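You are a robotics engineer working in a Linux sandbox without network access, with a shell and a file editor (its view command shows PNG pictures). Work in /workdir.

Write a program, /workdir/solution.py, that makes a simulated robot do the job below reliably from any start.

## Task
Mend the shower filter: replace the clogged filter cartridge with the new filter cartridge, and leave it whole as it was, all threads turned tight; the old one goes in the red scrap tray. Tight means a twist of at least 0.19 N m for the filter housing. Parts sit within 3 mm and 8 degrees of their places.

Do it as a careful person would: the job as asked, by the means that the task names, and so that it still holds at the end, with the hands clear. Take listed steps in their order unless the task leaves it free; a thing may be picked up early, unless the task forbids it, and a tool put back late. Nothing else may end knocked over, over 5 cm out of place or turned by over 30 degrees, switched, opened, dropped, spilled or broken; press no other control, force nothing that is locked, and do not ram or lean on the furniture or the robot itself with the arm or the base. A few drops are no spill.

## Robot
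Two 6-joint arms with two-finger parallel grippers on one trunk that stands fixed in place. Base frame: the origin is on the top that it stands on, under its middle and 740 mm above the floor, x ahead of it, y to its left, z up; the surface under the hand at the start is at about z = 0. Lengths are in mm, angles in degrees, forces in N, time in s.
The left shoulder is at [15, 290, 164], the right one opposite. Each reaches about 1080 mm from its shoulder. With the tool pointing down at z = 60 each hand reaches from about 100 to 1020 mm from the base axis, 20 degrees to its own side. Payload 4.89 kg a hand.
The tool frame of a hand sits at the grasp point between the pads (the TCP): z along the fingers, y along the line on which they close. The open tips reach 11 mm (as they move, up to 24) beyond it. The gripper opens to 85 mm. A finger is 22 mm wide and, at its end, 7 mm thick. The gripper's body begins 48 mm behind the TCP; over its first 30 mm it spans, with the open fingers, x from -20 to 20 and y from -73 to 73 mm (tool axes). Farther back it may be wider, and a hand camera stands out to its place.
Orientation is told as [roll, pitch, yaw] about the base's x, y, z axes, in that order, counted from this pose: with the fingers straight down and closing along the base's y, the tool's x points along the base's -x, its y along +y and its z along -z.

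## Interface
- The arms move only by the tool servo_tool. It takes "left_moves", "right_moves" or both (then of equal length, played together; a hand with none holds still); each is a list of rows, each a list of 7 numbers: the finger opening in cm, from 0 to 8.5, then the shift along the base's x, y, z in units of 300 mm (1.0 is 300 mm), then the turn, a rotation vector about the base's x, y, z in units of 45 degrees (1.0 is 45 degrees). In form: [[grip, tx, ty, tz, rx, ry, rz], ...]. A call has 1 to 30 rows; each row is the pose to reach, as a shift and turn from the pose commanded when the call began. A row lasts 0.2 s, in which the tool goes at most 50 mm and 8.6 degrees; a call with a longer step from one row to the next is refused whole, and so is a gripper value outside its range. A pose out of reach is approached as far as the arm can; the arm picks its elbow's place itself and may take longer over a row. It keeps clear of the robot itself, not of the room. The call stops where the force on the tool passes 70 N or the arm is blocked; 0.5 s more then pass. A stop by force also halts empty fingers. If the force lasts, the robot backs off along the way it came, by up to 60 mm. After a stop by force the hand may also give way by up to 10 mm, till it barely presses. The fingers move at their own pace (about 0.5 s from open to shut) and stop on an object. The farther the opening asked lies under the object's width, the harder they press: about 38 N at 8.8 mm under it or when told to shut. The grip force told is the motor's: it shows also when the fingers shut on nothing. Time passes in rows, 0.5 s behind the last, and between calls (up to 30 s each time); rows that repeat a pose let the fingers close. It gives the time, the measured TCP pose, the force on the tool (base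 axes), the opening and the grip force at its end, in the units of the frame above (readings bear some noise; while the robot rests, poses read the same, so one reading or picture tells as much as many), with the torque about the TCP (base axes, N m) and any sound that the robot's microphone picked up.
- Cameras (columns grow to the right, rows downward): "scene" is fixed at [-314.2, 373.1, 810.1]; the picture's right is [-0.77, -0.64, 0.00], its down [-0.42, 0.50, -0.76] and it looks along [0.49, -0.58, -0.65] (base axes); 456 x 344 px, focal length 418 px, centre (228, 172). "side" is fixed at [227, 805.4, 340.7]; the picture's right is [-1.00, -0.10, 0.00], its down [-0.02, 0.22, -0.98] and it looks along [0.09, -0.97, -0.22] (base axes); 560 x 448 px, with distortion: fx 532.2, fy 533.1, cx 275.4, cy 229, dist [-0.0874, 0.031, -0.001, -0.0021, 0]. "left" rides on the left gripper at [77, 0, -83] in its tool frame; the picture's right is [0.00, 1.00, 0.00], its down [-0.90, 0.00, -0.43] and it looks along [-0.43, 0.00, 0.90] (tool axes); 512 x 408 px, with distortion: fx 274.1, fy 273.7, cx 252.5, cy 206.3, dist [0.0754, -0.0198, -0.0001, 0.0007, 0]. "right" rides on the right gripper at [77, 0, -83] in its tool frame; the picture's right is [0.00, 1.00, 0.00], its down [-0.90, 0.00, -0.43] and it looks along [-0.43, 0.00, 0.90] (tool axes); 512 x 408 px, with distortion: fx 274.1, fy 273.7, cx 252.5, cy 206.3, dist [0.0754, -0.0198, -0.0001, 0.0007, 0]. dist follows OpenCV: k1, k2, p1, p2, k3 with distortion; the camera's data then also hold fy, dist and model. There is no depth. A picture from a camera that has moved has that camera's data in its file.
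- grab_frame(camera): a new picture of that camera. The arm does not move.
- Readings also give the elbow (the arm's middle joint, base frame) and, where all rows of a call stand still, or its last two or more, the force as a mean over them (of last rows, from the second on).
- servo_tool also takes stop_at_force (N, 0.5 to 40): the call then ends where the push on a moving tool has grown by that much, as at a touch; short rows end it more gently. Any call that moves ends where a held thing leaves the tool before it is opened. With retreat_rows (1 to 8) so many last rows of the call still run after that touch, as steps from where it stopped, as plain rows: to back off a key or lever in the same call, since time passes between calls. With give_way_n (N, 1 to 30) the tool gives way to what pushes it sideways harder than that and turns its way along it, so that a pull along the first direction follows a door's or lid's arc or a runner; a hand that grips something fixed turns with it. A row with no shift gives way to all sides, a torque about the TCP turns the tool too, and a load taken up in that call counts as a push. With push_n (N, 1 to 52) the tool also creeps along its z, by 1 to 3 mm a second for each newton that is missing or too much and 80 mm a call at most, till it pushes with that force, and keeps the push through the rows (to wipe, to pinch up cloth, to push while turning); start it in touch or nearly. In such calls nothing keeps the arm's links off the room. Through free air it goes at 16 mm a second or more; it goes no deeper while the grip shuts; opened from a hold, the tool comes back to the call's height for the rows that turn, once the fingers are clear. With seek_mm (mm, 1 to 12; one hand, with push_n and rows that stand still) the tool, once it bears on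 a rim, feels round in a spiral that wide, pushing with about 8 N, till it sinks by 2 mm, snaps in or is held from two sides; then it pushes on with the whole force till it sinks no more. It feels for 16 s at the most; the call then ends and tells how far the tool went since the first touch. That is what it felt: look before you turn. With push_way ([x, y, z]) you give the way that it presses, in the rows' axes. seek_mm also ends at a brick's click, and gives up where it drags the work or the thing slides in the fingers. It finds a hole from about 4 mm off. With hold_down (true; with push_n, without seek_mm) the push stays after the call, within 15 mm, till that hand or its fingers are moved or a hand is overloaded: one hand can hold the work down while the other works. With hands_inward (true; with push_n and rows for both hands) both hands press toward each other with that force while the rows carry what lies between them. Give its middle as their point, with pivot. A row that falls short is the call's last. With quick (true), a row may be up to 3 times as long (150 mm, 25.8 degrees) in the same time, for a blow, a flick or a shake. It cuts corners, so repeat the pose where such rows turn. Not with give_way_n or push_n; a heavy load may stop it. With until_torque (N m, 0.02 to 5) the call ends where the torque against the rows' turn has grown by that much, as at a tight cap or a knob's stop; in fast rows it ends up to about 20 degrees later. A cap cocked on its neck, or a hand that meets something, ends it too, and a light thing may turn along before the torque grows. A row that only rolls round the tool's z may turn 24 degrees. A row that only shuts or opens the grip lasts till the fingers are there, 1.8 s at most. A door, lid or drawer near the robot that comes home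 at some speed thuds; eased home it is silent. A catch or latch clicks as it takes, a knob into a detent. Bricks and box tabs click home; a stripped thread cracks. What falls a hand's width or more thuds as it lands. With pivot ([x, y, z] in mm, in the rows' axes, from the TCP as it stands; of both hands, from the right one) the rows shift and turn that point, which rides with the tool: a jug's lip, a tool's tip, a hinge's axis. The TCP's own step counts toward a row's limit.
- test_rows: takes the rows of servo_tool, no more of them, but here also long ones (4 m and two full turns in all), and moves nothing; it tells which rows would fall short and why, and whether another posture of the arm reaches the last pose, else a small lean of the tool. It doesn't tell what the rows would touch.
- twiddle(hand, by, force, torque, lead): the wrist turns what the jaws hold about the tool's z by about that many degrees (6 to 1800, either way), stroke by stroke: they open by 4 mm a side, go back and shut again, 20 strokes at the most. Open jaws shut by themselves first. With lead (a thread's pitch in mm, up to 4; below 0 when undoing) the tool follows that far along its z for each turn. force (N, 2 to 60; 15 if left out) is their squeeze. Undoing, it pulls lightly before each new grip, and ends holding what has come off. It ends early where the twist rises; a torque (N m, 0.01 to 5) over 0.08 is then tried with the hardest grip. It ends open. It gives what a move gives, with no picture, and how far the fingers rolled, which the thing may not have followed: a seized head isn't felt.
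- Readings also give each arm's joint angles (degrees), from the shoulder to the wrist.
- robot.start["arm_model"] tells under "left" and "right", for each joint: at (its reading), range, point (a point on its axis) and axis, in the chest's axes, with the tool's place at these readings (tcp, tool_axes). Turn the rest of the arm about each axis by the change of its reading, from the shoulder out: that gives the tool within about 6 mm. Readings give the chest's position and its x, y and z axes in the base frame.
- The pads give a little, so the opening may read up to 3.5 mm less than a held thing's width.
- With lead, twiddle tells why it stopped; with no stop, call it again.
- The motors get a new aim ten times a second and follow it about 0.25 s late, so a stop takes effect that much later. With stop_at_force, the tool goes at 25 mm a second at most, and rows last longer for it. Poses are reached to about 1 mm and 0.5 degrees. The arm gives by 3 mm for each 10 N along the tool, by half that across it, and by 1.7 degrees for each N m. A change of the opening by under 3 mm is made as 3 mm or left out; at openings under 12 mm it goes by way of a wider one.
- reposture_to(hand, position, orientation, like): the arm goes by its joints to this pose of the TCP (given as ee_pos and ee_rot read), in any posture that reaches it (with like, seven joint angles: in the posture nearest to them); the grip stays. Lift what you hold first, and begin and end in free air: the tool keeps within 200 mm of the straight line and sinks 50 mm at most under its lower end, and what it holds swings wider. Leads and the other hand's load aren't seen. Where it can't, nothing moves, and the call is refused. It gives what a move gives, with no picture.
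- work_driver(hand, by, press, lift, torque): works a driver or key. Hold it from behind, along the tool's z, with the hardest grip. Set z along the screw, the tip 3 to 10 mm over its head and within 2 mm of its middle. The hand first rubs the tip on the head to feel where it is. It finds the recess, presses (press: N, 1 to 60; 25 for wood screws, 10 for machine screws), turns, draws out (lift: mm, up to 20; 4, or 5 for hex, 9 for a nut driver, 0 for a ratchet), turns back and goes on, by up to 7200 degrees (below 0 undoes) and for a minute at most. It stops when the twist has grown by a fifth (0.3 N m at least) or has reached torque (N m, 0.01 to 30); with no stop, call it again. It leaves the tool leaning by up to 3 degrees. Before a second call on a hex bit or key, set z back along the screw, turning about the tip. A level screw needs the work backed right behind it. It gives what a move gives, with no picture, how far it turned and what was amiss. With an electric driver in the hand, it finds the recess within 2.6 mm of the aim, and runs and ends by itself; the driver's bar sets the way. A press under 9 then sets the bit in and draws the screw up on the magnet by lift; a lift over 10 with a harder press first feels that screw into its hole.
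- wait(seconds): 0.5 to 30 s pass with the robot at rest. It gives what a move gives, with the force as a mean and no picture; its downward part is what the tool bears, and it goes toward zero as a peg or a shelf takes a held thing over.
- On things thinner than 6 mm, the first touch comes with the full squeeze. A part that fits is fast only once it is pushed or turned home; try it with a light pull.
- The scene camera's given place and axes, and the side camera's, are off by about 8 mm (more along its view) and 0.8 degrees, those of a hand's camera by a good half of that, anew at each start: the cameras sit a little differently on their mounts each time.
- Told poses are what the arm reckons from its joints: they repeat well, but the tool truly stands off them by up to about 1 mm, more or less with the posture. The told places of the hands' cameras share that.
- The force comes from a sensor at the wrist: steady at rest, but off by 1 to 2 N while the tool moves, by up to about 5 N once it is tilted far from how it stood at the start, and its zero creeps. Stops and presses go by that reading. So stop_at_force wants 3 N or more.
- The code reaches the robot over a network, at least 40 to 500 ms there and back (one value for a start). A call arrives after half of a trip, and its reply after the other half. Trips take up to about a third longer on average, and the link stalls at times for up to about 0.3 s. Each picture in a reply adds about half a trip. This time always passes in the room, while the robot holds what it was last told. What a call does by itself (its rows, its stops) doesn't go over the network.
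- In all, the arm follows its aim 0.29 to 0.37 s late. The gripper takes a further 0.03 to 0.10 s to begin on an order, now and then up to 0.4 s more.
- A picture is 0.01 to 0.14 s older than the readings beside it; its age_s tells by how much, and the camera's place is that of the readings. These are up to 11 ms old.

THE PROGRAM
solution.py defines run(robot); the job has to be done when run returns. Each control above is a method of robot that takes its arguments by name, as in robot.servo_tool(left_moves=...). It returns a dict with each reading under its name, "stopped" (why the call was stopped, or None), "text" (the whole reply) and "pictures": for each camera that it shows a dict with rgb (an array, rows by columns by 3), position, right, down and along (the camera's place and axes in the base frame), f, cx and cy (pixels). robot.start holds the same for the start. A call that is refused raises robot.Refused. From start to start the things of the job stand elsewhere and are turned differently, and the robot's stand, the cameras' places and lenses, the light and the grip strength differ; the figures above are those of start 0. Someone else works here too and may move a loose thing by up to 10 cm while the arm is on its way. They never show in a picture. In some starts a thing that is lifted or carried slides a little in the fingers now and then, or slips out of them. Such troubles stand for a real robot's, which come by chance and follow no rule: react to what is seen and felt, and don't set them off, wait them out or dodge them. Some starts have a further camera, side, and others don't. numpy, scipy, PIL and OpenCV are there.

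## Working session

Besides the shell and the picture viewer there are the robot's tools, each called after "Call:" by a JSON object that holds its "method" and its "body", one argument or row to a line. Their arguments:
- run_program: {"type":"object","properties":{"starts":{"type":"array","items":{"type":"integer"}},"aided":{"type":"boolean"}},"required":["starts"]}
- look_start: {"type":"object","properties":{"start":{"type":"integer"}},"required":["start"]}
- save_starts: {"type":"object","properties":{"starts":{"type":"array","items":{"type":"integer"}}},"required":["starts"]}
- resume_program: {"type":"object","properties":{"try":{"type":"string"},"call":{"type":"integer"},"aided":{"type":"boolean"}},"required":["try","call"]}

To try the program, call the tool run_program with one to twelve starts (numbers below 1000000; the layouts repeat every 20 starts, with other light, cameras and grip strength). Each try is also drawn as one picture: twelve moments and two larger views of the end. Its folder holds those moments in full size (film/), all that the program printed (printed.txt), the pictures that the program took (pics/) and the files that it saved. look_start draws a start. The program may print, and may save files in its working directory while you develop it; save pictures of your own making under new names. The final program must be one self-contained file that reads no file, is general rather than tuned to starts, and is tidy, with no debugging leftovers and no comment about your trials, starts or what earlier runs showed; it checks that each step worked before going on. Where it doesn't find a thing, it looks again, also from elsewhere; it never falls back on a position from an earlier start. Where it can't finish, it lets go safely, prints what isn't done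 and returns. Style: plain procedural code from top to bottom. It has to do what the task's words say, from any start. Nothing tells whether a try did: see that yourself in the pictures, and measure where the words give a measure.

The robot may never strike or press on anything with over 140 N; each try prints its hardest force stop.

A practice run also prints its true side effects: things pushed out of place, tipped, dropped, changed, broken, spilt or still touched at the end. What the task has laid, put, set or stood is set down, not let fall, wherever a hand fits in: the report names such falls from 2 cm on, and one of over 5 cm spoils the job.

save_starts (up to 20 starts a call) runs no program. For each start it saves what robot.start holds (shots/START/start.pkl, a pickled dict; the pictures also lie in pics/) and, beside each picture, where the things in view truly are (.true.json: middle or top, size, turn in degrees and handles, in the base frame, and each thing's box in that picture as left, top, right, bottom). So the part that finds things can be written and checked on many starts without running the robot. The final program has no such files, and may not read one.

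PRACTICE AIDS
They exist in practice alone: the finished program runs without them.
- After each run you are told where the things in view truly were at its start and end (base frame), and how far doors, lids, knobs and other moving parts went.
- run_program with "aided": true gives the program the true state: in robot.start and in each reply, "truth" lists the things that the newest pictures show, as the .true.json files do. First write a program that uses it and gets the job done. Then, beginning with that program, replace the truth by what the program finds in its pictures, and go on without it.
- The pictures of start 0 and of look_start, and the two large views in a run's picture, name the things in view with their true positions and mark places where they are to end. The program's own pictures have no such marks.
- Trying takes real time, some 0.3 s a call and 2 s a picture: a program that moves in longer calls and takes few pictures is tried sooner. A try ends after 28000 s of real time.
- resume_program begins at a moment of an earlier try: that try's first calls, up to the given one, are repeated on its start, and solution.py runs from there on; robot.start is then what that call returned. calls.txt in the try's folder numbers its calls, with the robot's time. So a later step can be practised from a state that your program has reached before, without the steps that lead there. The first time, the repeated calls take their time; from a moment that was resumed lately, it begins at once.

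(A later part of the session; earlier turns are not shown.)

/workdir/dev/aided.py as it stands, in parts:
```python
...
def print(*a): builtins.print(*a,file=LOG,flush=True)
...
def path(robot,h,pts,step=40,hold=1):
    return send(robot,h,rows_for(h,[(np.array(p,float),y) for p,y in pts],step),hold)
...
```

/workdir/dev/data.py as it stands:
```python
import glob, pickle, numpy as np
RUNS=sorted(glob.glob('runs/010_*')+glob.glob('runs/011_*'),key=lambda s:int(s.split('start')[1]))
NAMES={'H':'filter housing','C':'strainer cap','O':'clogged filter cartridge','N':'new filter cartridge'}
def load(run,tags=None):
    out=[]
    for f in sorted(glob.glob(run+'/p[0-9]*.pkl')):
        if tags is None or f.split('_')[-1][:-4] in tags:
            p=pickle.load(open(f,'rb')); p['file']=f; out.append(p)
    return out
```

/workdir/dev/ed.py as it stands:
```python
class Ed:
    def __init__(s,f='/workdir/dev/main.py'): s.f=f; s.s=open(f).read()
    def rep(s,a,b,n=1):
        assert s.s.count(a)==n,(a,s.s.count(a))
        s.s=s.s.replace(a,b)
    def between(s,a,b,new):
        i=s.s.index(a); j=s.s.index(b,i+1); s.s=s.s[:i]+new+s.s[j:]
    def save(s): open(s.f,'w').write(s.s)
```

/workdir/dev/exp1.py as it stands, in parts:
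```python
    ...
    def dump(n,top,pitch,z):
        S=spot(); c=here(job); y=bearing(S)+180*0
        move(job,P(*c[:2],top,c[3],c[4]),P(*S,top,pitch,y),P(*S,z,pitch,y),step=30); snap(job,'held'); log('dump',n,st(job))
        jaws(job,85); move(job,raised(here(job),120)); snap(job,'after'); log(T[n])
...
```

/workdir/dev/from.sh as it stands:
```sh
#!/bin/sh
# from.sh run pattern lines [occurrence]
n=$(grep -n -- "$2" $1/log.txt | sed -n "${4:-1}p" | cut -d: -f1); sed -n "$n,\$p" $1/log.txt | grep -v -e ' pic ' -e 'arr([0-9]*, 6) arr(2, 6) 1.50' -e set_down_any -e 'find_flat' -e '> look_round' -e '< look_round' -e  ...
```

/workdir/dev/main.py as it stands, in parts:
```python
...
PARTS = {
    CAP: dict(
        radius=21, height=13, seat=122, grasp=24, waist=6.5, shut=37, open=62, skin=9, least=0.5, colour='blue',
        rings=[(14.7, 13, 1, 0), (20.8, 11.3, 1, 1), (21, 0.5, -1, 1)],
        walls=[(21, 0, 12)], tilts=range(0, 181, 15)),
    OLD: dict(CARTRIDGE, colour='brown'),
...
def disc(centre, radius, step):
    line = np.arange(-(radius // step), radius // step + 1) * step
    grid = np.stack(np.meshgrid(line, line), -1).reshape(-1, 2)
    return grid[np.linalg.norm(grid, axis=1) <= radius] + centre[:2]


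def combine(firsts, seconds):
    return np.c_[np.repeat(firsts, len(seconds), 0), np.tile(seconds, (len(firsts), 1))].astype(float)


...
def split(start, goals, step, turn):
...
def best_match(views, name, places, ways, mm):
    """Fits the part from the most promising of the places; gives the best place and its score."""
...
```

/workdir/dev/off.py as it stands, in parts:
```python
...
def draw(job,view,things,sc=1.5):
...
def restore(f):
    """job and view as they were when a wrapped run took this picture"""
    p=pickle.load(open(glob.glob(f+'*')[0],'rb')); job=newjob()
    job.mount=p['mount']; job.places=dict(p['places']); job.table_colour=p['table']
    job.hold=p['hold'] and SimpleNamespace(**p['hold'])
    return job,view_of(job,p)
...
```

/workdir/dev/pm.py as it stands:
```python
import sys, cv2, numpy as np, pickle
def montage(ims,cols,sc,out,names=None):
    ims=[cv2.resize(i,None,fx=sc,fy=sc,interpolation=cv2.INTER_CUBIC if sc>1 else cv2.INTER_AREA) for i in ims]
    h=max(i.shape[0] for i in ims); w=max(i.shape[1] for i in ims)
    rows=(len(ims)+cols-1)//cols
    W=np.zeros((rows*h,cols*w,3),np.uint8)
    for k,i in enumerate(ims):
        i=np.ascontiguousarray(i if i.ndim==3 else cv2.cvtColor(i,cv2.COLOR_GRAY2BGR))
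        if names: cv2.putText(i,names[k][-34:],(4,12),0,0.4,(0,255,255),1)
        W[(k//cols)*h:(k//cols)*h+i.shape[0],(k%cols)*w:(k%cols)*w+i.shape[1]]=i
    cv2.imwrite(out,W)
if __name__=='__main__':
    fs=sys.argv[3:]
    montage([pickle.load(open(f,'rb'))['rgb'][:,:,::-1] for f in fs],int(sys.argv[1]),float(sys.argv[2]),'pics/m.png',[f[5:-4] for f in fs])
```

```bash
cd /workdir; sh dev/from.sh runs/028_start67 "take  new" 130 1| cut -c1-250
```

```text
c271 > take new
c272 = plan_grasp new -> ([ 179.2 -184.8 76. 0. 0. ], 66, 0.00) 
c278 = bm 1v new 1 -> ([ 178.42 -185.16 0. 0. 0. 1. ], 0.87) err [-0.6 -0.2 0. ] tilt 0/0 
c282 = bm 1v new 1 -> ([ 178.42 -185.41 0. 0. 0. 1. ], 0.75) err [-0.6 -0.4 0. ] tilt 0/0 
c284 = close_on new 0.00 -> True at [ 177.9 -185.5 76.3 -0.2 -0.2] op 41.7
c284 < take -> True 
c284 > put filter
c285 = plan_put filter -> ([254.6 20.1 50. ], -0.20) 
c289 = check_lie view -> None [-0.2 76.3 0.2]err [-0.3 -0.1 -0.3] tilt 0/0 pitch 0.0 
c293 STOP {'stop_at_force': 4} row 7 [254.6, 20.5, 126.3] [0.1, -1.0, 0.8] [0.13, 0.01, 0.03]
c293 = lower [254.2 20.1 126.4 0. -0.2] -> -0.07 at [254.6 20.5 126.3 0.2 -0.3] op 41.7
c295 = open_up -> None at [253.9 20.3 126. -0.4 -0.2] op 66.3
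c300 = bm 2v new 1 -> ([256.6 20.29 49.33 -0.02 0. 1. ], 0.75) err [-0.3 0.4 -0.7] tilt 1/0 
c300 < inspect -> True 
c300 < put -> True cpu 1.0
c310 < transfer -> None cpu 2.6
c310 > transfer cap filter
c310 > take cap
c311 = plan_grasp cap -> ([139.6 -90.5 24. 0. 30. ], 62, 0.00) 
c317 = bm 1v cap 1 -> ([137.85 -92.3 0. 0. 0. 1. ], 0.96) err [-0.1 -0.3 0.5] tilt 0/0 
c321 = bm 1v cap 1 -> ([137.46 -92.36 0. 0. 0. 1. ], 0.96) err [-0.5 -0.4 0.5] tilt 0/0 
c323 = close_on cap 0.00 -> True at [138.2 -92.6 24.3 0.4 29.9] op 39.4
c323 < take -> True 
c323 > put filter
c324 = plan_put filter -> ([254.6 20.1 122. ], -75.10) 
c328 = check_lie view -> None [ 0.4 24.3 -0.4]err [-0.1 0.8 0.2] tilt 0/1 pitch 0.0 
c332 STOP {'stop_at_force': 4} row 7 [255.0, 19.9, 146.6] [-0.2, -0.2, 1.3] [0.0, -0.07, 0.02]
c332 = lower [254.7 19.7 146.4 0. -75.1] -> 0.15 at [255. 19.9 146.6 0. -75.3] op 40.6
c334 = open_up -> None at [254.9 19.9 146.4 0.3 -74.9] op 62.0
c339 = bm 2v cap 1 -> ([254.71 19.52 133.05 0. 0. -1. ], 0.95) err [-0.3 -0.5 -1.5] tilt 180/0 
c339 < inspect -> False 
c339 < put -> False 
c349 > take cap
c350 = plan_grasp cap -> ([261.7 12.6 133.4 55. -45. ], 62, -35.00) 
c356 = bm 1v cap 1 -> ([254.94 18.78 133.05 0. 0. -1. ], 0.83) err [-0.1 -1.2 -1.5] tilt 180/0 
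c360 = bm 1v cap 1 -> ([254.4 19.69 133.05 0. 0. -1. ], 0.96) err [-0.6 -0.3 -1.5] tilt 180/0 
c362 = close_on cap -35.00 -> True at [261.3 12.6 133.3 55.1 -44.5] op 42.1
c362 < take -> True 
c362 > put table
c363 = plan_put table -> ([260. 165. 0.], -59.50) 
c367 = check_lie view -> None [ 5.5 8.3 124.9]err [ 1.4 -2.1 1.3] tilt 90/90 pitch -35.0 
c371 STOP {'stop_at_force': 4} row 7 [256.5, 171.6, 32.0] [-2.4, 1.3, 0.2] [-0.17, -0.29, 0.15]
c371 = lower [256.6 170.8 30.9 -35. -59.5] -> 1.11 at [256.5 171.6 32. -35.2 -59.7] op 41.7
c372 = open_up -> None at [256.5 171.6 32. -35.2 -59.7] op 62.0
c377 = bm 2v cap 1 -> ([257.28 172.51 20.29 0.47 -0.88 -0.02], 0.84) err [ 0.4 -1.2 0.2] tilt 91/90 
c377 < inspect -> True 
c377 < put -> True 
c392 = bm 3v new 0.50 -> ([299.53 100.87 19.51 -0.51 0.86 0.02], 0.65) err [-0.9 0.3 -0.8] tilt 89/90 
c392 = loose_match 3v new -> ([299.53 100.87 19.51 -0.51 0.86 0.02], 0.65) err [-0.9 0.3 -0.8] tilt 89/90 cpu 4.5
c412 = bm 4v new 0.50 -> ([299.46 100.47 19.94 -0.5 0.86 -0. ], 0.73) err [-0.7 0. -1.1] tilt 90/90 
c412 = loose_match 4v new -> ([299.46 100.47 19.94 -0.5 0.86 -0. ], 0.73) err [-0.7 0. -1.1] tilt 90/90 cpu 7.5
c412 < transfer -> None cpu 20.8
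c412 > transfer housing filter
c412 < transfer -> None 
c422 > transfer new filter
c422 > take new
c423 = plan_grasp new -> ([273.2 145.4 30.3 -30.1 -59.7], 66, 60.00) 
c429 = bm 1v new 1 -> ([299.96 100.02 19.94 -0.5 0.86 -0. ], 0.60) err [-0.2 -0.4 -1.1] tilt 90/90 
c433 = bm 1v new 1 -> ([294.33 109.28 19.94 -0.5 0.86 -0. ], 0.64) err [-5.8 8.8 -1.1] tilt 90/90 
c435 = close_on new 60.00 -> True at [268.1 154.6 30.3 -30. -59.7] op 41.0
c435 < take -> True 
c435 > put table
c436 = plan_put table -> ([ 155. -150. 0.], 90.30) 
c440 = check_lie view -> None [-40.2 35.2 -60.1]err [ 0.4 -0.2 10.9] tilt 0/0 pitch 60.0 
c443 STOP {'stop_at_force': 4} row 22 (right hand): the force on the tool changed by as much as was asked; the commanded pose now [155.0, -139.8, 63.6
c443 = lower [ 154.9 -139.6 52.4 60. 90.3] -> 11.22 at [ 155. -139.8 63.6 59.8 90.7] op 41.0
c444 = open_up -> None at [ 155. -139.8 63.6 59.8 90.7] op 65.9
c449 = bm 2v new 1 -> ([ 154.22 -148.47 11.88 -0. -0.02 1. ], 0.70) err [-0.9 -0.3 11.9] tilt 1/0 
c449 < inspect -> True 
c449 < put -> True cpu 1.1
c464 = loose_match 3v cap [] -> (None, 0) 
c469 = loose_match 4v cap [] -> (None, 0) 
c474 = loose_match 5v cap [] -> (None, 0) 
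c479 = loose_match 6v cap [] -> (None, 0) 
c484 = loose_match 7v cap [] -> (None, 0) 
c484 > take new
c485 = plan_grasp new -> ([ 154.1 -149.7 87.9 0. 0. ], 66, 0.00) 
c491 = bm 1v new 1 -> ([ 152.99 -149.96 11.86 0. 0. 1. ], 0.75) err [-2. -1. 11.9] tilt 0/0 
c495 = bm 1v new 1 -> ([ 152.77 -149.97 11.86 0. 0. 1. ], 0.62) err [-2.2 -1. 11.9] tilt 0/0 
c497 = close_on new 0.00 -> True at [ 152.2 -150.3 88.2 0.4 -0.3] op 41.3
c497 < take -> True 
c497 > put filter
c498 = plan_put filter -> ([254.6 20.1 50. ], -0.30) 
c502 = check_lie view -> None [ 2.4 76.3 2.6]err [-3.3 -0.4 12.2] tilt 3/0 pitch -3.0 
c505 STOP {'stop_at_force': 4} row 8 [253.2, 20.4, 161.2] [-0.1, -0.6, 1.9] [0.08, -0.02, 0.01]
c505 = lower [253.2 20.1 126.5 -3. -0.3] -> 34.74 at [253.2 20.4 161.2 -2.7 0.2] op 41.3
c507 STOP {'push_n': 8, 'seek_mm': 4} row 3 (right hand): it sank and bears again, or is held from two sides; the commanded pose is now t [252.2, 19.9
c508 = open_up -> None at [252.2 19.9 137.9 -0.8 0.3] op 66.3
c513 = bm 2v new 1 -> ([253.89 19.01 61.64 -0.01 0. 1. ], 0.72) err [-0.4 0. 11.6] tilt 0/0 
c513 < inspect -> False 
c513 < put -> False 
c528 > take new
c529 = plan_grasp new -> ([253.4 19. 137.6 0. 165. ], 66, 0.00) 
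c535 = bm 1v new 1 -> ([254.92 18.94 61.64 0. 0. 1. ], 0.73) err [ 0.9 -0.1 11.6] tilt 0/0 
c539 = bm 1v new 1 -> ([254.97 18.67 61.64 0. 0. 1. ], 0.64) err [ 1. -0.3 11.6] tilt 0/0 
c541 = close_on new 0.00 -> True at [254.7 19.3 138.3 -0.1 165. ] op 42.1
c541 < take -> True 
c541 > put filter
c542 = plan_put filter -> ([254.6 20.1 50. ], 165.00) 
c546 = check_lie view -> None [ 0.6 76.7 0.1]err [ 0.5 -0.3 12. ] tilt 0/0 pitch 0.0 
c549 STOP {'stop_at_force': 4} row 19 (right hand): the force on the tool changed by as much as was asked; the commanded pose now [254.6, 19.9, 138.5]
c549 = lower [254.1 20.2 126.7 0. 165. ] -> 11.80 at [254.6 19.9 138.5 0. 165. ] op 42.1
c551 < put -> False 
c551 > put table
c552 = plan_put table -> ([140. -90. 0.], 167.20) 
c556 = check_lie view -> None [ 0.6 76.7 0.1]err [ 0.5 -0.3 12.1] tilt 0/1 pitch 0.0 
c559 STOP {'stop_at_force': 4} row 21 (right hand): the force on the tool changed by as much as was asked; the commanded pose now [139.8, -89.4, 89.0]
c559 = lower [139.5 -89.9 76.7 0. 167.2] -> 12.30 at [139.8 -89.4 89. -0.1 167.2] op 42.1
c559 < put -> False 
c561 SOUND ['heard: thud, thud']
c574 = loose_match 3v cap [] -> (None, 0) 
c579 = loose_match 4v cap [] -> (None, 0) 
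c584 = loose_match 5v cap [] -> (None, 0) 
c589 = loose_match 6v cap [] -> (None, 0) 
c594 = bm 7v cap 0.50 -> ([ 618.75 -237.15 29.11 -0.63 0.73 -0.26], 0.43) err [ 234.7 86.6 -384.6] tilt 105/1 cpu 1.6
c594 = loose_match 7v cap -> ([ 618.75 -237.15 29.11 -0.63 0.73 -0.26], 0.43) err [ 234.7 86.6 -384.6] tilt 105/1 cpu 6.2
c596 STOP {} row 11 (right hand): the held thing left the tool; the commanded pose is now the measured one [492.5, -254.5, 296.3] [0.1, -0.3, 0.0] [0.
c596 SOUND ['heard: thud, thud']
c613 = bm 4v cap 0.50 -> ([ 665.21 -232.94 18.38 0.83 -0.19 0.53], 0.00) err [183.6 40.8 15.8] tilt 58/0 
c613 = loose_match 4v cap -> ([ 665.21 -232.94 18.38 0.83 -0.19 0.53], 0.00) err [183.6 40.8 15.8] tilt 58/0 cpu 8.2
c614 = open_up -> None at [ 586. -266.7 200. -0.2 -129.4] op 65.5
c629 = bm 3v cap 0.50 -> ([ 485.63 -275.37 -0.58 0. 0.02 1. ], 0.92) err [-1.4 -0.3 -0.1] tilt 1/0 
c629 = loose_match 3v cap -> ([ 485.63 -275.37 -0.58 0. 0.02 1. ], 0.92) err [-1.4 -0.3 -0.1] tilt 1/0 cpu 3.0
c629 = bm 3v new 0.50 -> ([ 213.83 -164.73 -1.03 -0.01 0.01 1. ], 0.85) err [-0.4 -0.2 -1. ] tilt 1/0 cpu 1.1
c629 = loose_match 3v new -> ([ 213.83 -164.73 -1.03 -0.01 0.01 1. ], 0.85) err [-0.4 -0.2 -1. ] tilt 1/0 cpu 4.9
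c629 > take new
c630 = plan_grasp new -> ([ 213.5 -163.9 76. 0. 30. ], 66, 0.00) 
c636 = bm 1v new 1 -> ([ 213.4 -163.96 0. 0. 0. 1. ], 0.81) err [-0.6 0. 0. ] tilt 0/0 
c640 = bm 1v new 1 -> ([ 213.42 -164.2 0. 0. 0. 1. ], 0.75) err [-0.6 -0.2 0. ] tilt 0/0 
c642 = close_on new 0.00 -> True at [ 213.4 -164. 75.8 0.1 29.7] op 41.7
```

```bash
cd /workdir; grep -n "find_flat\|INJECT\|SOUND\|> put\|= lower" runs/028_start76/log.txt | head -40 | cut -c1-200; python3 - <<'EOF'
import pickle,glob
last=None
for f in sorted(glob.glob('/workdir/runs/028_start76/p*.pkl'),key=lambda s:int(s.split('/p')[-1].split('_')[0]))[:45]:
    p=pickle.load(open(f,'rb')); t=p['now'].get('scrap') or p['now'].get('red scrap tray'); l=p['now'].get('leaflet')
    s=(t and ((t.get('top') or t.get('centre')),t.get('turn') or t.get('yaw')), l and l['centre'])
    print(f.split('/')[-1],s)
print(p['now'].keys(), t)
EOF
```

```text
5:  27.2 c11    = find_flat 3v filter block -> [312.5 -80.5   0. ]  cpu 3.0
6:  27.2 c11    = find_flat 3v leaflet -> [ 389.5 -112.     6. ]  cpu 6.8
15:  92.5 c42    = find_flat 3v leaflet [ 389.5 -112.     6. ] 115 arr(9,) -> [ 379. -112.    5.]  
17:  92.5 c42      = find_flat 3v scrap tray -> [222.5 102.5 -48. ]  
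38: 149.4 c62    > put  table
43: 167.9 c71      = lower  [170.  -75.   76.    0.  215.4] -> 0.90 at [170.1 -75.5  76.9  -0.1 215.2] op 55.5 gf 31.8 F [0.1, -0.3, 0.7] M 0.04 
56: 195.6 c87      = find_flat 2v scrap tray [222.5 102.5 -48. ] 115 arr(9,) -> [222.5 102.5 -48. ]  
71: 217.5 c100   > put  table
73: 221.2 c103     INJECT slip ('strainer cap', True) 0.34 [ 304.4 -134.9  179.8    0.4    5.2]
74: 222.7 c104     SOUND ['heard: thud']
82: 241.3 c117     = find_flat 2v scrap tray [222.5 102.5 -48. ] 115 arr(9,) -> [222.5 102.5 -48. ]  
101: 278.3 c135   > put  scrap tray
103: 282.9 c138     INJECT slip ('clogged cartridge', True) 0.7 [248.   48.2 189.7  -0.2 164.6]
104: 284.4 c139     SOUND ['heard: thud']
112: 306.1 c152     = find_flat 2v scrap tray [222.5 102.5 -48. ] 115 arr(9,) -> [222.5 102.5 -50. ]  
135: 391.8 c190   > put  scrap tray
139: 399.9 c195     = find_flat 1v scrap tray [222.5 102.5 -50. ] 115 arr(9,) -> [182.5 112.5 -48. ]  
142: 399.9 c195     > put  table
147: 419.0 c204       = lower  [316.  169.4  33.8   0.  -47.7] -> 5.60 at [316.4 169.6  39.4   0.3 -47.5] op 44.0 gf 31.9 F [-0.3, 0.2, 0.4] M 0.01 
159: 443.1 c220     = find_flat 2v scrap tray [182.5 112.5 -48. ] 115 arr(9,) -> None  
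165: 454.6 c225     = find_flat 3v scrap tray [182.5 112.5 -48. ] 115 arr(9,) -> None  
167: 463.2 c230     = find_flat 4v scrap tray [182.5 112.5 -48. ] 115 arr(9,) -> None  
169: 472.1 c235     = find_flat 5v scrap tray [182.5 112.5 -48. ] 115 arr(9,) -> None  
171: 481.0 c240     = find_flat 6v scrap tray [182.5 112.5 -48. ] 115 arr(9,) -> None  
173: 489.9 c245     = find_flat 7v scrap tray [182.5 112.5 -48. ] 115 arr(9,) -> None  
183: 517.0 c258   > put  scrap tray
187: 525.5 c263     = find_flat 1v scrap tray [182.5 112.5 -48. ] 115 arr(9,) -> [142.5 110.  -32. ]  
190: 525.5 c263     > put  table
195: 543.1 c272       = lower  [304.8 159.   33.4   0.   88. ] -> 2.88 at [305.3 158.6  36.3   0.5  88.1] op 43.5 gf 31.9 F [-0.1, 0.6, 1.3] M 0.0 
207: 567.0 c288     = find_flat 2v scrap tray [142.5 110.  -32. ] 115 arr(9,) -> None  
213: 578.5 c293     = find_flat 3v scrap tray [142.5 110.  -32. ] 115 arr(9,) -> None  
215: 587.0 c298     = find_flat 4v scrap tray [142.5 110.  -32. ] 115 arr(9,) -> None  
217: 596.0 c303     = find_flat 5v scrap tray [142.5 110.  -32. ] 115 arr(9,) -> None  
219: 605.1 c308     = find_flat 6v scrap tray [142.5 110.  -32. ] 115 arr(9,) -> None  
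221: 614.2 c313     = find_flat 7v scrap tray [142.5 110.  -32. ] 115 arr(9,) -> None  
231: 641.4 c326   > put  scrap tray
235: 651.1 c331     = find_flat 1v scrap tray [142.5 110.  -32. ] 115 arr(9,) -> [182.5 112.5 -32. ]  
238: 651.1 c331     > put  table
243: 669.2 c340       = lower  [339.1 183.8  33.4   0.  222.8] -> 2.81 at [339.6 184.1  36.2   0.2 222.9] op 43.5 gf 31.9 F [-0.2, 0.2, 0.7] M 0.04 
255: 697.0 c356     = find_flat 2v scrap tray [182.5 112.5 -32. ] 115 arr(9,) -> None  
p01_survey.pkl (([224.0, 102.0, 4.0], -48.0), [475.0, -103.0, 133.0])
p02_survey.pkl (([224.0, 102.0, 4.0], -48.0), None)
p03_survey.pkl (([224.0, 102.0, 4.0], -48.0), [475.0, -103.0, 133.0])
p04_survey.pkl (([224.0, 102.0, 4.0], -48.0), [475.0, -103.0, 133.0])
p05_survey.pkl (([224.0, 102.0, 4.0], -48.0), [475.0, -103.0, 133.0])
p06_survey.pkl (([224.0, 102.0, 4.0], -48.0), [475.0, -103.0, 133.0])
p07_survey.pkl (([224.0, 102.0, 4.0], -48.0), [475.0, -103.0, 133.0])
p08_survey.pkl (([224.0, 102.0, 4.0], -48.0), [475.0, -103.0, 133.0])
p09_survey.pkl (([224.0, 102.0, 4.0], -48.0), [475.0, -103.0, 133.0])
p10_put.pkl (([224.0, 102.0, 4.0], -48.0), [475.0, -103.0, 133.0])
p11_inspect.pkl (([224.0, 102.0, 4.0], -48.0), [475.0, -103.0, 133.0])
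p12_inspect.pkl (([224.0, 102.0, 4.0], -48.0), [475.0, -103.0, 133.0])
p13_lookround.pkl (([224.0, 102.0, 4.0], -48.0), [475.0, -103.0, 133.0])
p14_lookround.pkl (([224.0, 102.0, 4.0], -48.0), None)
p15_take.pkl (([224.0, 102.0, 4.0], -48.0), [475.0, -103.0, 133.0])
p16_take.pkl (([224.0, 102.0, 4.0], -48.0), [475.0, -103.0, 133.0])
p17_lookround.pkl (([224.0, 102.0, 4.0], -48.0), [475.0, -103.0, 133.0])
p18_lookround.pkl (([224.0, 102.0, 4.0], -48.0), None)
p19_lookround.pkl (([224.0, 102.0, 4.0], -48.0), [475.0, -103.0, 133.0])
p20_take.pkl (([224.0, 102.0, 4.0], -48.0), [475.0, -103.0, 133.0])
p21_take.pkl (([224.0, 102.0, 4.0], -48.0), [475.0, -103.0, 133.0])
p22_lookround.pkl (([223.0, 103.0, 4.0], -49.0), [475.0, -103.0, 133.0])
p23_lookround.pkl (([223.0, 103.0, 4.0], -49.0), None)
p24_lookround.pkl (([223.0, 103.0, 4.0], -49.0), [475.0, -103.0, 133.0])
p25_lookround.pkl (([223.0, 103.0, 4.0], -49.0), [475.0, -103.0, 133.0])
p26_lookround.pkl (([223.0, 103.0, 4.0], -49.0), [475.0, -103.0, 133.0])
p27_lookround.pkl (([223.0, 103.0, 4.0], -49.0), [475.0, -103.0, 133.0])
p28_lookround.pkl (([223.0, 103.0, 4.0], -49.0), [475.0, -103.0, 133.0])
p29_take.pkl (([223.0, 103.0, 4.0], -49.0), [475.0, -103.0, 133.0])
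p30_take.pkl (([223.0, 103.0, 4.0], -49.0), [475.0, -103.0, 133.0])
p31_put.pkl (([196.0, 122.0, 106.0], 42.0), [475.0, -103.0, 133.0])
p32_put.pkl (([340.0, 192.0, 105.0], -47.0), [475.0, -103.0, 133.0])
p33_inspect.pkl (([341.0, 193.0, 4.0], -47.0), [475.0, -103.0, 133.0])
p34_inspect.pkl (([341.0, 193.0, 4.0], -47.0), [475.0, -103.0, 133.0])
p35_lookround.pkl (([341.0, 193.0, 4.0], -47.0), [475.0, -103.0, 133.0])
p36_lookround.pkl (([341.0, 193.0, 4.0], -47.0), None)
p37_lookround.pkl (([341.0, 193.0, 4.0], -47.0), [475.0, -103.0, 133.0])
p38_lookround.pkl (([341.0, 193.0, 4.0], -47.0), [475.0, -103.0, 133.0])
p39_lookround.pkl (([341.0, 193.0, 4.0], -47.0), None)
p40_lookround.pkl (([341.0, 193.0, 4.0], -47.0), [475.0, -103.0, 133.0])
p41_lookround.pkl (([341.0, 193.0, 4.0], -47.0), [475.0, -103.0, 133.0])
p42_take.pkl (([341.0, 193.0, 4.0], -47.0), [475.0, -103.0, 133.0])
p43_take.pkl (([341.0, 193.0, 4.0], -47.0), [475.0, -103.0, 133.0])
p44_put.pkl (([151.0, 125.0, 108.0], 58.0), [475.0, -103.0, 133.0])
p45_put.pkl (([271.0, 159.0, 108.0], 88.0), [475.0, -103.0, 133.0])
dict_keys(['new filter cartridge', 'strainer cap', 'filter housing', 'clogged filter cartridge', 'scrap', 'red scrap tray', 'leaflet']) {'name': 'scrap', 'top': [271.0, 159.0, 108.0], 'size': [144.0, 104.0], 'yaw': 88.0}
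```

```bash
cd /workdir; cat dev/off.py | head -60; cat > dev/t25.py <<'EOF'
import sys,glob,pickle,numpy as np,cv2
sys.path.insert(0,'dev')
rows={0:[],180:[]}
for f in sorted(glob.glob('runs/0[12][0-9]_*/p*_[ti]*.pkl')):
    p=pickle.load(open(f,'rb')); t=p['now'].get('strainer cap')
    if not t or p['hold']: continue
    c=np.array(t['centre']); tilt=t.get('tilt') or 0
    if np.linalg.norm(c[:2]-np.array(p['tcp'][:2]))>25 or not (tilt<10 or tilt>170): continue
    if p['tcp'][2]-c[2]>130: continue
    h=p['now'].get('filter housing')
    if h and np.linalg.norm(np.array(h['centre'])-c)<40: continue
    rows[180 if tilt>90 else 0].append(f)
print(len(rows[0]),len(rows[180])); pickle.dump(rows,open('/tmp/caps.pkl','wb'))
tiles=[]
rng=np.random.default_rng(0)
for k in (0,180):
    fs=list(rng.choice(rows[k],min(14,len(rows[k])),replace=False))
    if k==0: fs=fs[:12]+[f for f in rows[0] if '028_start67' in f and 'inspect' in f][2:4]
    for f in fs:
        p=pickle.load(open(f,'rb')); b=p['now']['strainer cap']
        c=np.array(b['centre']); R=np.array([p['right'],p['down'],p['along']]); l=R@(c-np.array(p['position'])); u=np.array([p['cx'],p['cy']])+p['f']*l[:2]/l[2]; r=p['f']*30/l[2]
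        M=np.array([[90/r,0,90-u[0]*90/r],[0,90/r,90-u[1]*90/r]]); tiles.append(cv2.warpAffine(p['rgb'],M,(180,180),flags=cv2.INTER_CUBIC))
    while len(tiles)%7: tiles.append(np.zeros((180,180,3),np.uint8))
cv2.imwrite('pics/caps.png',np.vstack([np.hstack(tiles[i:i+7]) for i in range(0,len(tiles),7)])[...,::-1])
EOF
python3 dev/t25.py
```

```text
"""Offline helpers: views from pickled pictures, through main.py's own code."""
import sys, pickle, glob, time, numpy as np, cv2
sys.path.insert(0,'/workdir/dev')
from types import SimpleNamespace
import main as M
from data import *
from pm import montage
from scipy.spatial.transform import Rotation as Rot
np.set_printoptions(precision=1,suppress=True,linewidth=200)
TN={M.HOUSING:'filter housing',M.CAP:'strainer cap',M.OLD:'clogged filter cartridge',M.NEW:'new filter cartridge'}
def newjob():
    return SimpleNamespace(robot=None,reading=None,grip={'left':85,'right':85},mount=np.zeros(6),table_colour=None,places={},hold=None,done=set(),turned=dict.fromkeys(M.PARTS,0))
def view_of(job,p):
    rot=p['rot']
    rd=p.get('reading') or {'right_ee_pos':p['tcp'],'right_ee_rot':rot,'right_opening':p['opening'],'right_joint angles':[0,0,0,0,0,0,-rot[2]]}
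    job.robot=SimpleNamespace(wait=lambda seconds:rd,grab_frame=lambda camera:{'pictures':{'right':p}})
    v=M.look(job); v['rgb']=p['rgb']; v['p']=p
    return v
def draw(job,view,things,sc=1.5):
    im=np.clip(view['img']*job.table_colour,0,255).astype(np.uint8)[:,:,::-1]
    im=np.ascontiguousarray(cv2.resize(im,None,fx=sc,fy=sc,interpolation=cv2.INTER_CUBIC))
    cols=[(0,255,0),(0,255,255),(255,0,255),(255,255,0),(0,0,255),(255,0,0),(255,255,255)]
    for k,(n,pl) in enumerate(things):
        if pl is None: continue
        uv=M.trace(view,n,np.array(pl,float)[None])[0][0]
        for u in uv:
            if np.abs(u).max()<3000: cv2.circle(im,(int(round((u[0]+.5)*sc-.5)),int(round((u[1]+.5)*sc-.5))),1,cols[k%7],-1)
    return im
def restore(f):
    """job and view as they were when a wrapped run took this picture"""
    p=pickle.load(open(glob.glob(f+'*')[0],'rb')); job=newjob()
    job.mount=p['mount']; job.places=dict(p['places']); job.table_colour=p['table']
    job.hold=p['hold'] and SimpleNamespace(**p['hold'])
    return job,view_of(job,p)
def true_place(p,name):
    t=p['truth'][TN[name]]; return np.r_[np.array(t['centre'])-[0,0,M.PARTS[name]['height']/2],0,0,1]
517 41
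```

View /workdir/pics/caps.png

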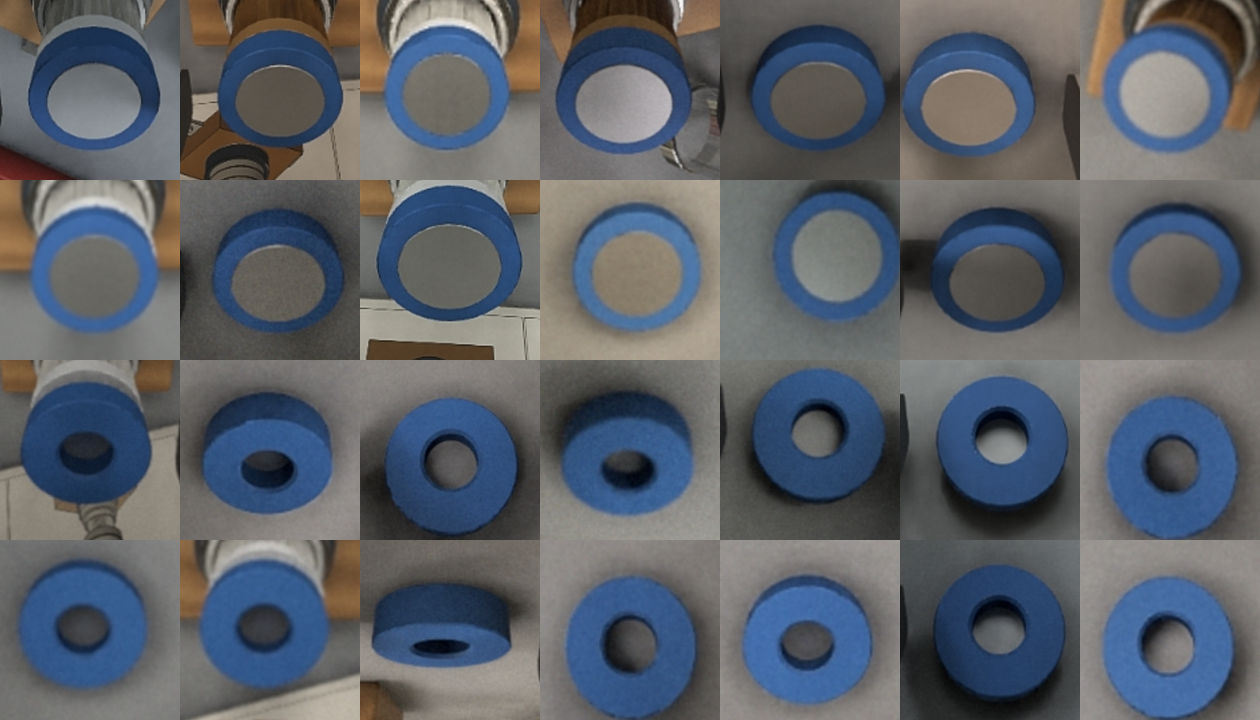

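```bash
cd /workdir; cat > dev/t26.py <<'EOF'
from off import *
rows=pickle.load(open('/tmp/caps.pkl','rb'))
base=list(M.PARTS[M.CAP]['rings'])
data=[]
rng=np.random.default_rng(1)
for k in (0,180):
    fs=rows[k] if k else list(rng.choice(rows[0],70,replace=False))+[f for f in rows[0] if '028_start67' in f]
    for f in fs:
        job,v=restore(f); c=np.array(v['p']['now']['strainer cap']['centre'],float); data.append((k,f,v,c))
def both(v,c):
    out=[]
    for s in (1,-1):
        pl=np.r_[c-[0,0,6.2*s],0,0,s]
        out.append(M.best_match([v],M.CAP,M.combine(M.disc(pl,3,1.5),[pl[2:]]),M.ANY_WAY,1)[1])
    return out
for ring in (None,7,7.5,8):
    M.PARTS[M.CAP]['rings']=base+([(ring,0.3,-1,0)] if ring else [])
    r=np.array([[k,*both(v,c)] for k,f,v,c in data])
    for k in (0,180):
        m=r[r[:,0]==k]; d=m[:,1]-m[:,2]
        print(ring,k,'up',np.round(np.percentile(m[:,1],[0,50,100]),2).tolist(),'flip',np.round(np.percentile(m[:,2],[0,50,100]),2).tolist(),'diff',np.round(np.percentile(d,[0,5,50,95,100]),2).tolist())
EOF
python3 dev/t26.py
```

```text
None 0 up [0.9, 0.95, 0.97] flip [0.84, 0.95, 0.97] diff [-0.02, -0.01, 0.01, 0.04, 0.06]
None 180 up [0.56, 0.6, 0.85] flip [0.85, 0.95, 0.97] diff [-0.4, -0.38, -0.33, -0.06, -0.01]
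7 0 up [0.9, 0.95, 0.97] flip [0.59, 0.77, 0.8] diff [0.15, 0.16, 0.18, 0.21, 0.31]
7 180 up [0.56, 0.6, 0.85] flip [0.73, 0.84, 0.94] diff [-0.32, -0.32, -0.24, -0.0, 0.09]
7.5 0 up [0.9, 0.95, 0.97] flip [0.64, 0.76, 0.79] diff [0.14, 0.17, 0.19, 0.23, 0.26]
7.5 180 up [0.56, 0.6, 0.85] flip [0.75, 0.87, 0.94] diff [-0.33, -0.32, -0.27, -0.05, 0.07]
8 0 up [0.9, 0.95, 0.97] flip [0.63, 0.75, 0.78] diff [0.15, 0.18, 0.2, 0.25, 0.32]
8 180 up [0.56, 0.6, 0.85] flip [0.8, 0.91, 0.95] diff [-0.37, -0.35, -0.3, -0.07, 0.02]
```

```bash
cd /workdir; sed -i 's/for ring in (None,7,7.5,8):/for ring in (8,8.4,8.8):/' dev/t26.py; cat >> dev/t26.py <<'EOF'
    print([(f[5:],v['p']['rot'][1],round(x[1],2),round(x[2],2)) for (k,f,v,c),x in zip(data,r) if k and x[1]-x[2]>-0.15])
EOF
python3 dev/t26.py
```

```text
8 0 up [0.9, 0.95, 0.97] flip [0.63, 0.75, 0.78] diff [0.15, 0.18, 0.2, 0.25, 0.32]
8 180 up [0.56, 0.6, 0.85] flip [0.8, 0.91, 0.95] diff [-0.37, -0.35, -0.3, -0.07, 0.02]
[('016_start5/p93_inspect.pkl', -35.1, np.float64(0.82), np.float64(0.8)), ('028_start70/p84_inspect.pkl', -34.9, np.float64(0.85), np.float64(0.88)), ('028_start78/p57_inspect.pkl', -35.1, np.float64(0.8), np.float64(0.87))]
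8.4 0 up [0.9, 0.95, 0.97] flip [0.65, 0.75, 0.78] diff [0.15, 0.19, 0.21, 0.25, 0.28]
8.4 180 up [0.56, 0.6, 0.85] flip [0.87, 0.93, 0.96] diff [-0.38, -0.38, -0.32, -0.06, -0.04]
[('016_start5/p93_inspect.pkl', -35.1, np.float64(0.82), np.float64(0.87)), ('028_start70/p84_inspect.pkl', -34.9, np.float64(0.85), np.float64(0.89)), ('028_start78/p57_inspect.pkl', -35.1, np.float64(0.8), np.float64(0.87))]
8.8 0 up [0.9, 0.95, 0.97] flip [0.64, 0.74, 0.77] diff [0.18, 0.19, 0.21, 0.24, 0.29]
8.8 180 up [0.56, 0.6, 0.85] flip [0.86, 0.94, 0.96] diff [-0.39, -0.38, -0.33, -0.06, -0.05]
[('016_start5/p93_inspect.pkl', -35.1, np.float64(0.82), np.float64(0.87)), ('028_start70/p84_inspect.pkl', -34.9, np.float64(0.85), np.float64(0.9)), ('028_start78/p57_inspect.pkl', -35.1, np.float64(0.8), np.float64(0.86))]
```

```bash
cd /workdir; python3 - <<'EOF'
import sys; sys.path.insert(0,'dev')
from ed import Ed
e=Ed()
e.rep("rings=[(14.7, 13, 1, 0), (20.8, 11.3, 1, 1), (21, 0.5, -1, 1)],","rings=[(14.7, 13, 1, 0), (20.8, 11.3, 1, 1), (21, 0.5, -1, 1), (8.7, 0.3, -1, 0)],")
e.save()
EOF
cat > dev/t27.py <<'EOF'
import sys,glob,pickle,numpy as np,cv2
tiles=[]
for run,name in (('028_start67','clogged filter cartridge'),('021_start57','clogged filter cartridge'),('028_start73','new filter cartridge'),('028_start70','clogged filter cartridge')):
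    n=0
    for f in sorted(glob.glob(f'runs/{run}/p[0-9][0-9]_look*.pkl')):
        p=pickle.load(open(f,'rb')); t=p['now'].get(name)
        if not t or not 60<(t.get('tilt') or 0)<120 or p['tcp'][2]>260: continue
        if run=='021_start57' and t['centre'][2]<24: continue
        c=np.array(t['centre']); R=np.array([p['right'],p['down'],p['along']]); l=R@(c-np.array(p['position'])); u=np.array([p['cx'],p['cy']])+p['f']*l[:2]/l[2]; r=p['f']*62/l[2]
        M=np.array([[130/r,0,130-u[0]*130/r],[0,130/r,130-u[1]*130/r]]); tiles.append(cv2.warpAffine(p['rgb'],M,(260,260),flags=cv2.INTER_CUBIC)); n+=1; print(f,t)
        if n==4: break
cv2.imwrite('pics/lying.png',np.vstack([np.hstack(tiles[i:i+4]) for i in range(0,len(tiles),4)])[...,::-1])
EOF
python3 dev/t27.py | cut -c1-250
```

```text
runs/028_start67/p26_lookround.pkl {'name': 'clogged filter cartridge', 'centre': [168.0, -47.0, 21.0], 'size': [42.0, 42.0, 80.0], 'yaw': -81.0, 'tilt': 90, 'foot_top_z': [-8.0, 50.0]}
runs/028_start67/p27_lookround.pkl {'name': 'clogged filter cartridge', 'centre': [168.0, -47.0, 21.0], 'size': [42.0, 42.0, 80.0], 'yaw': -81.0, 'tilt': 90, 'foot_top_z': [-8.0, 50.0]}
runs/028_start67/p28_lookround.pkl {'name': 'clogged filter cartridge', 'centre': [168.0, -47.0, 21.0], 'size': [42.0, 42.0, 80.0], 'yaw': -81.0, 'tilt': 90, 'foot_top_z': [-8.0, 50.0]}
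runs/028_start67/p29_lookround.pkl {'name': 'clogged filter cartridge', 'centre': [168.0, -47.0, 21.0], 'size': [42.0, 42.0, 80.0], 'yaw': -81.0, 'tilt': 90, 'foot_top_z': [-8.0, 50.0]}
runs/021_start57/p30_lookround.pkl {'name': 'clogged filter cartridge', 'centre': [226.0, 126.0, 25.0], 'size': [42.0, 42.0, 80.0], 'yaw': -167.0, 'tilt': 90, 'foot_top_z': [-3.0, 53.0]}
runs/021_start57/p31_lookround.pkl {'name': 'clogged filter cartridge', 'centre': [226.0, 126.0, 25.0], 'size': [42.0, 42.0, 80.0], 'yaw': -167.0, 'tilt': 90, 'foot_top_z': [-3.0, 53.0]}
runs/021_start57/p32_lookround.pkl {'name': 'clogged filter cartridge', 'centre': [226.0, 126.0, 25.0], 'size': [42.0, 42.0, 80.0], 'yaw': -167.0, 'tilt': 90, 'foot_top_z': [-3.0, 53.0]}
runs/021_start57/p33_lookround.pkl {'name': 'clogged filter cartridge', 'centre': [226.0, 126.0, 25.0], 'size': [42.0, 42.0, 80.0], 'yaw': -167.0, 'tilt': 90, 'foot_top_z': [-3.0, 53.0]}
runs/028_start73/p32_lookround.pkl {'name': 'new filter cartridge', 'centre': [395.0, -68.0, 21.0], 'size': [42.0, 42.0, 80.0], 'yaw': -176.0, 'tilt': 90, 'foot_top_z': [-3.0, 45.0]}
runs/028_start73/p33_lookround.pkl {'name': 'new filter cartridge', 'centre': [395.0, -68.0, 21.0], 'size': [42.0, 42.0, 80.0], 'yaw': -176.0, 'tilt': 90, 'foot_top_z': [-3.0, 45.0]}
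runs/028_start73/p34_lookround.pkl {'name': 'new filter cartridge', 'centre': [395.0, -68.0, 21.0], 'size': [42.0, 42.0, 80.0], 'yaw': -176.0, 'tilt': 90, 'foot_top_z': [-3.0, 45.0]}
runs/028_start73/p35_lookround.pkl {'name': 'new filter cartridge', 'centre': [395.0, -68.0, 21.0], 'size': [42.0, 42.0, 80.0], 'yaw': -176.0, 'tilt': 90, 'foot_top_z': [-3.0, 45.0]}
runs/028_start70/p30_lookround.pkl {'name': 'clogged filter cartridge', 'centre': [193.0, -23.0, 21.0], 'size': [42.0, 42.0, 80.0], 'yaw': -178.0, 'tilt': 90, 'foot_top_z': [-2.0, 44.0]}
runs/028_start70/p31_lookround.pkl {'name': 'clogged filter cartridge', 'centre': [193.0, -23.0, 21.0], 'size': [42.0, 42.0, 80.0], 'yaw': -178.0, 'tilt': 90, 'foot_top_z': [-2.0, 44.0]}
runs/028_start70/p32_lookround.pkl {'name': 'clogged filter cartridge', 'centre': [193.0, -23.0, 21.0], 'size': [42.0, 42.0, 80.0], 'yaw': -178.0, 'tilt': 90, 'foot_top_z': [-2.0, 44.0]}
runs/028_start70/p33_lookround.pkl {'name': 'clogged filter cartridge', 'centre': [193.0, -23.0, 21.0], 'size': [42.0, 42.0, 80.0], 'yaw': -178.0, 'tilt': 90, 'foot_top_z': [-2.0, 44.0]}
```

View /workdir/pics/lying.png

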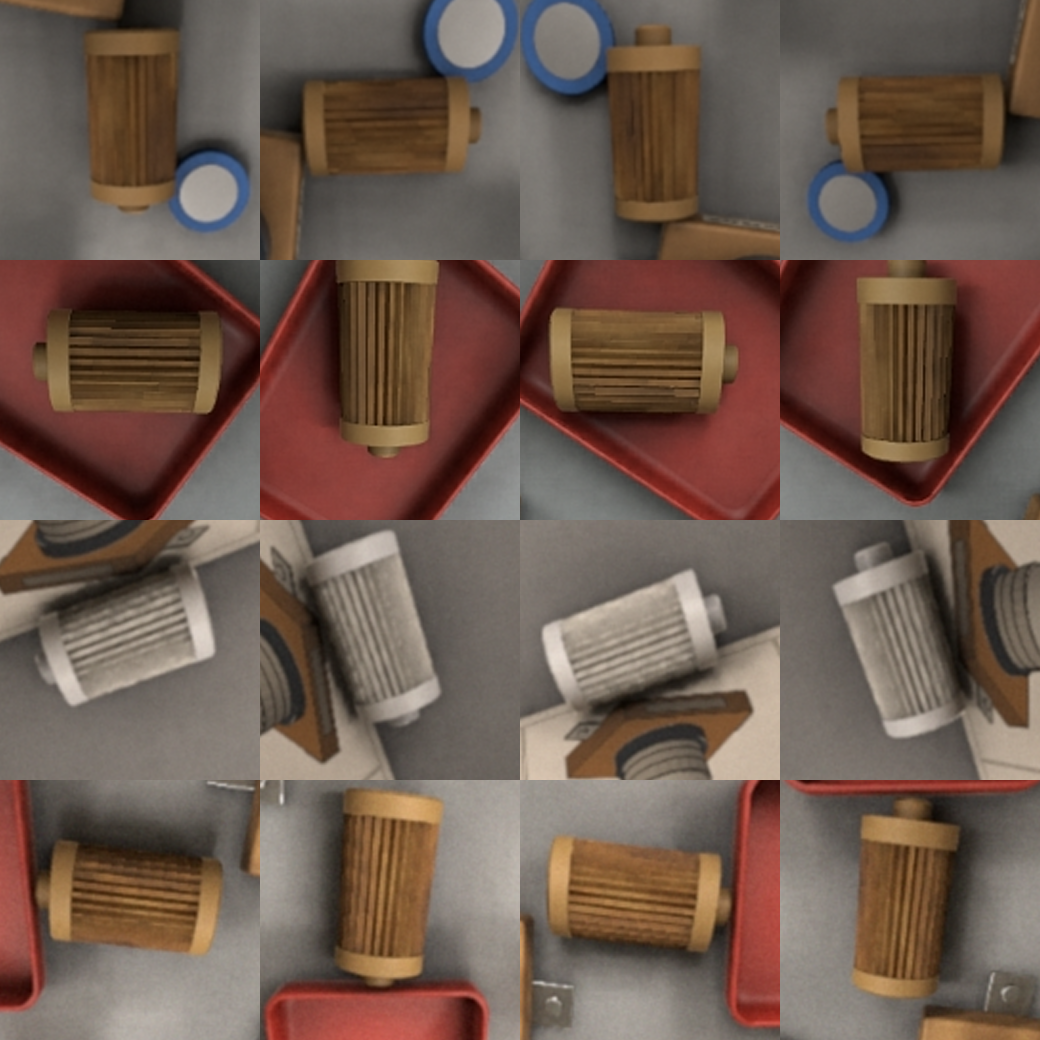

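```bash
cd /workdir; grep -n "pic \|loose_match . *. *hous\|loose_match 4v hous" runs/028_start75/log.txt | sed -n 8,40p | cut -c1-190; cat > dev/t28.py <<'EOF'
from off import *
import sys
ims=[]
for f in ('runs/028_start75/p26','runs/028_start75/p27'):
    job,v=restore(f); print(job.places.keys())
    ims.append(draw(job,v,[],1.2))
job,v=restore('runs/028_start77/p14'); ims.append(draw(job,v,[],1.2))
job,v=restore('runs/028_start77/p15'); ims.append(draw(job,v,[],1.2))
cv2.imwrite('pics/ghost.png',np.vstack([np.hstack(ims[:2]),np.hstack(ims[2:])]))
EOF
python3 dev/t28.py
```

```text
12:  84.1 c39    pic 8 [305.  -30.7 138.3] [0.0, 0.0, 72.1]
13:  89.5 c42    pic 9 [304.8 -30.7 138.1] [0.2, -0.2, -108.2]
49: 167.6 c74      pic 10 [ 230.5 -170.1  420.9] [-0.1, 0.0, -0.1]
50: 174.8 c79      pic 11 [229.8 109.  420.1] [0.3, 0.0, -0.1]
54: 185.9 c84      pic 12 [400.2 -30.  420.1] [-0.2, -0.1, 169.9]
56: 185.9 c84      = loose_match 3v housing arr(1760, 6) -> ([ 213.83 -215.5    -1.9    -0.09    0.02    1.  ], 0.30) err [586.5 215.4 756.9] tilt 5/91 cpu 5.4
57: 199.8 c89      pic 13 [ 167.8 -197.1  199.9] [0.4, 0.0, 157.1]
58: 208.3 c94      pic 14 [ 227.  -173.   199.6] [0.0, 0.1, 67.6]
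59: 216.9 c99      pic 15 [ 251.7 -232.1  200. ] [-0.4, 0.0, -22.8]
60: 225.2 c104     pic 16 [ 193.  -255.9  199.8] [0.0, -0.1, -112.1]
62: 225.2 c104     = loose_match 4v housing arr(17458, 6) -> ([ 209.23 -206.2    55.8    -0.22   -0.86   -0.46], 0.25) err [575.8 182.4 744.8] tilt 117/91 cpu 12.0
63: 249.6 c109     pic 17 [279.9 120.5 420.3] [0.2, 0.0, 89.8]
65: 249.6 c109     = loose_match 4v housing arr(2006, 6) -> ([ 214.18 -215.7    -2.15   -0.11    0.02    0.99], 0.31) err [586.  215.4 756.6] tilt 6/91 cpu 7.1
66: 265.5 c114     pic 18 [ 167.5 -197.5  201.4] [-0.1, 0.1, 157.6]
67: 274.2 c119     pic 19 [ 226.2 -173.1  199.7] [0.0, 0.1, 67.3]
68: 282.5 c124     pic 20 [ 250.4 -232.6  200.8] [-0.2, -0.3, -22.5]
69: 291.1 c129     pic 21 [ 192.  -255.9  200.6] [-0.1, 0.0, -112.2]
71: 291.1 c129     = loose_match 4v housing arr(17297, 6) -> ([ 203.02 -222.6    64.65    0.13    0.86   -0.5 ], 0.27) err [586.1 248.5 751.6] tilt 120/91 cpu 10.9
72: 311.9 c134     pic 22 [330.  279.8 420.2] [0.0, -0.1, -0.1]
74: 311.9 c134     = loose_match 5v housing arr(2844, 6) -> ([257.91 154.55  27.87  -0.79   0.6    0.13], 0.35) err [597.  613.3 745.3] tilt 82/91 cpu 9.6
75: 334.2 c139     pic 23 [177.  168.8 200.7] [-0.4, 0.1, -162.0]
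76: 342.7 c144     pic 24 [206.2 227.  200. ] [-0.3, 0.0, 107.9]
77: 351.2 c149     pic 25 [262.8 197.  199.9] [0.0, 0.4, 18.1]
78: 359.9 c154     pic 26 [233.5 140.5 200.4] [0.1, 0.1, -72.2]
80: 359.9 c154     = loose_match 4v housing arr(25446, 6) -> ([272.57 151.93  60.92  -0.78   0.51  -0.35], 0.47) err [611.9 606.4 754.9] tilt 111/91 cpu 13.1
86: 383.3 c161     pic 27 [305.2 -31.  231.1] [0.1, -0.3, -74.8]
88: 390.6 c165     pic 28 [305.1 -32.  146.3] [0.0, 0.2, -74.8]
101: 411.6 c179     pic 29 [ 230.6 -170.3  420.4] [-0.3, 0.2, -0.1]
102: 419.2 c184     pic 30 [230.  109.7 420.6] [0.2, -0.1, 0.4]
108: 431.0 c189     pic 31 [400.1 -30.5 419.8] [0.1, 0.5, 169.9]
116: 431.0 c189     = loose_match 3v housing arr(3873, 6) -> ([ 175.01 -264.1    30.54    0.6     0.8     0.05], 0.29) err [580.9 204.1 744. ] tilt 87/91 cpu 6.3
117: 450.5 c194     pic 32 [ 163.1 -206.7  199.6] [0.3, -0.3, 154.9]
118: 458.9 c199     pic 33 [ 222.9 -185.7  200.1] [0.0, 0.1, 65.2]
dict_keys(['filter block', 'leaflet', 'clogged cartridge', 'strainer cap', 'scrap tray', 'new cartridge'])
dict_keys(['filter block', 'leaflet', 'clogged cartridge', 'strainer cap', 'scrap tray', 'new cartridge', 'housing'])
```

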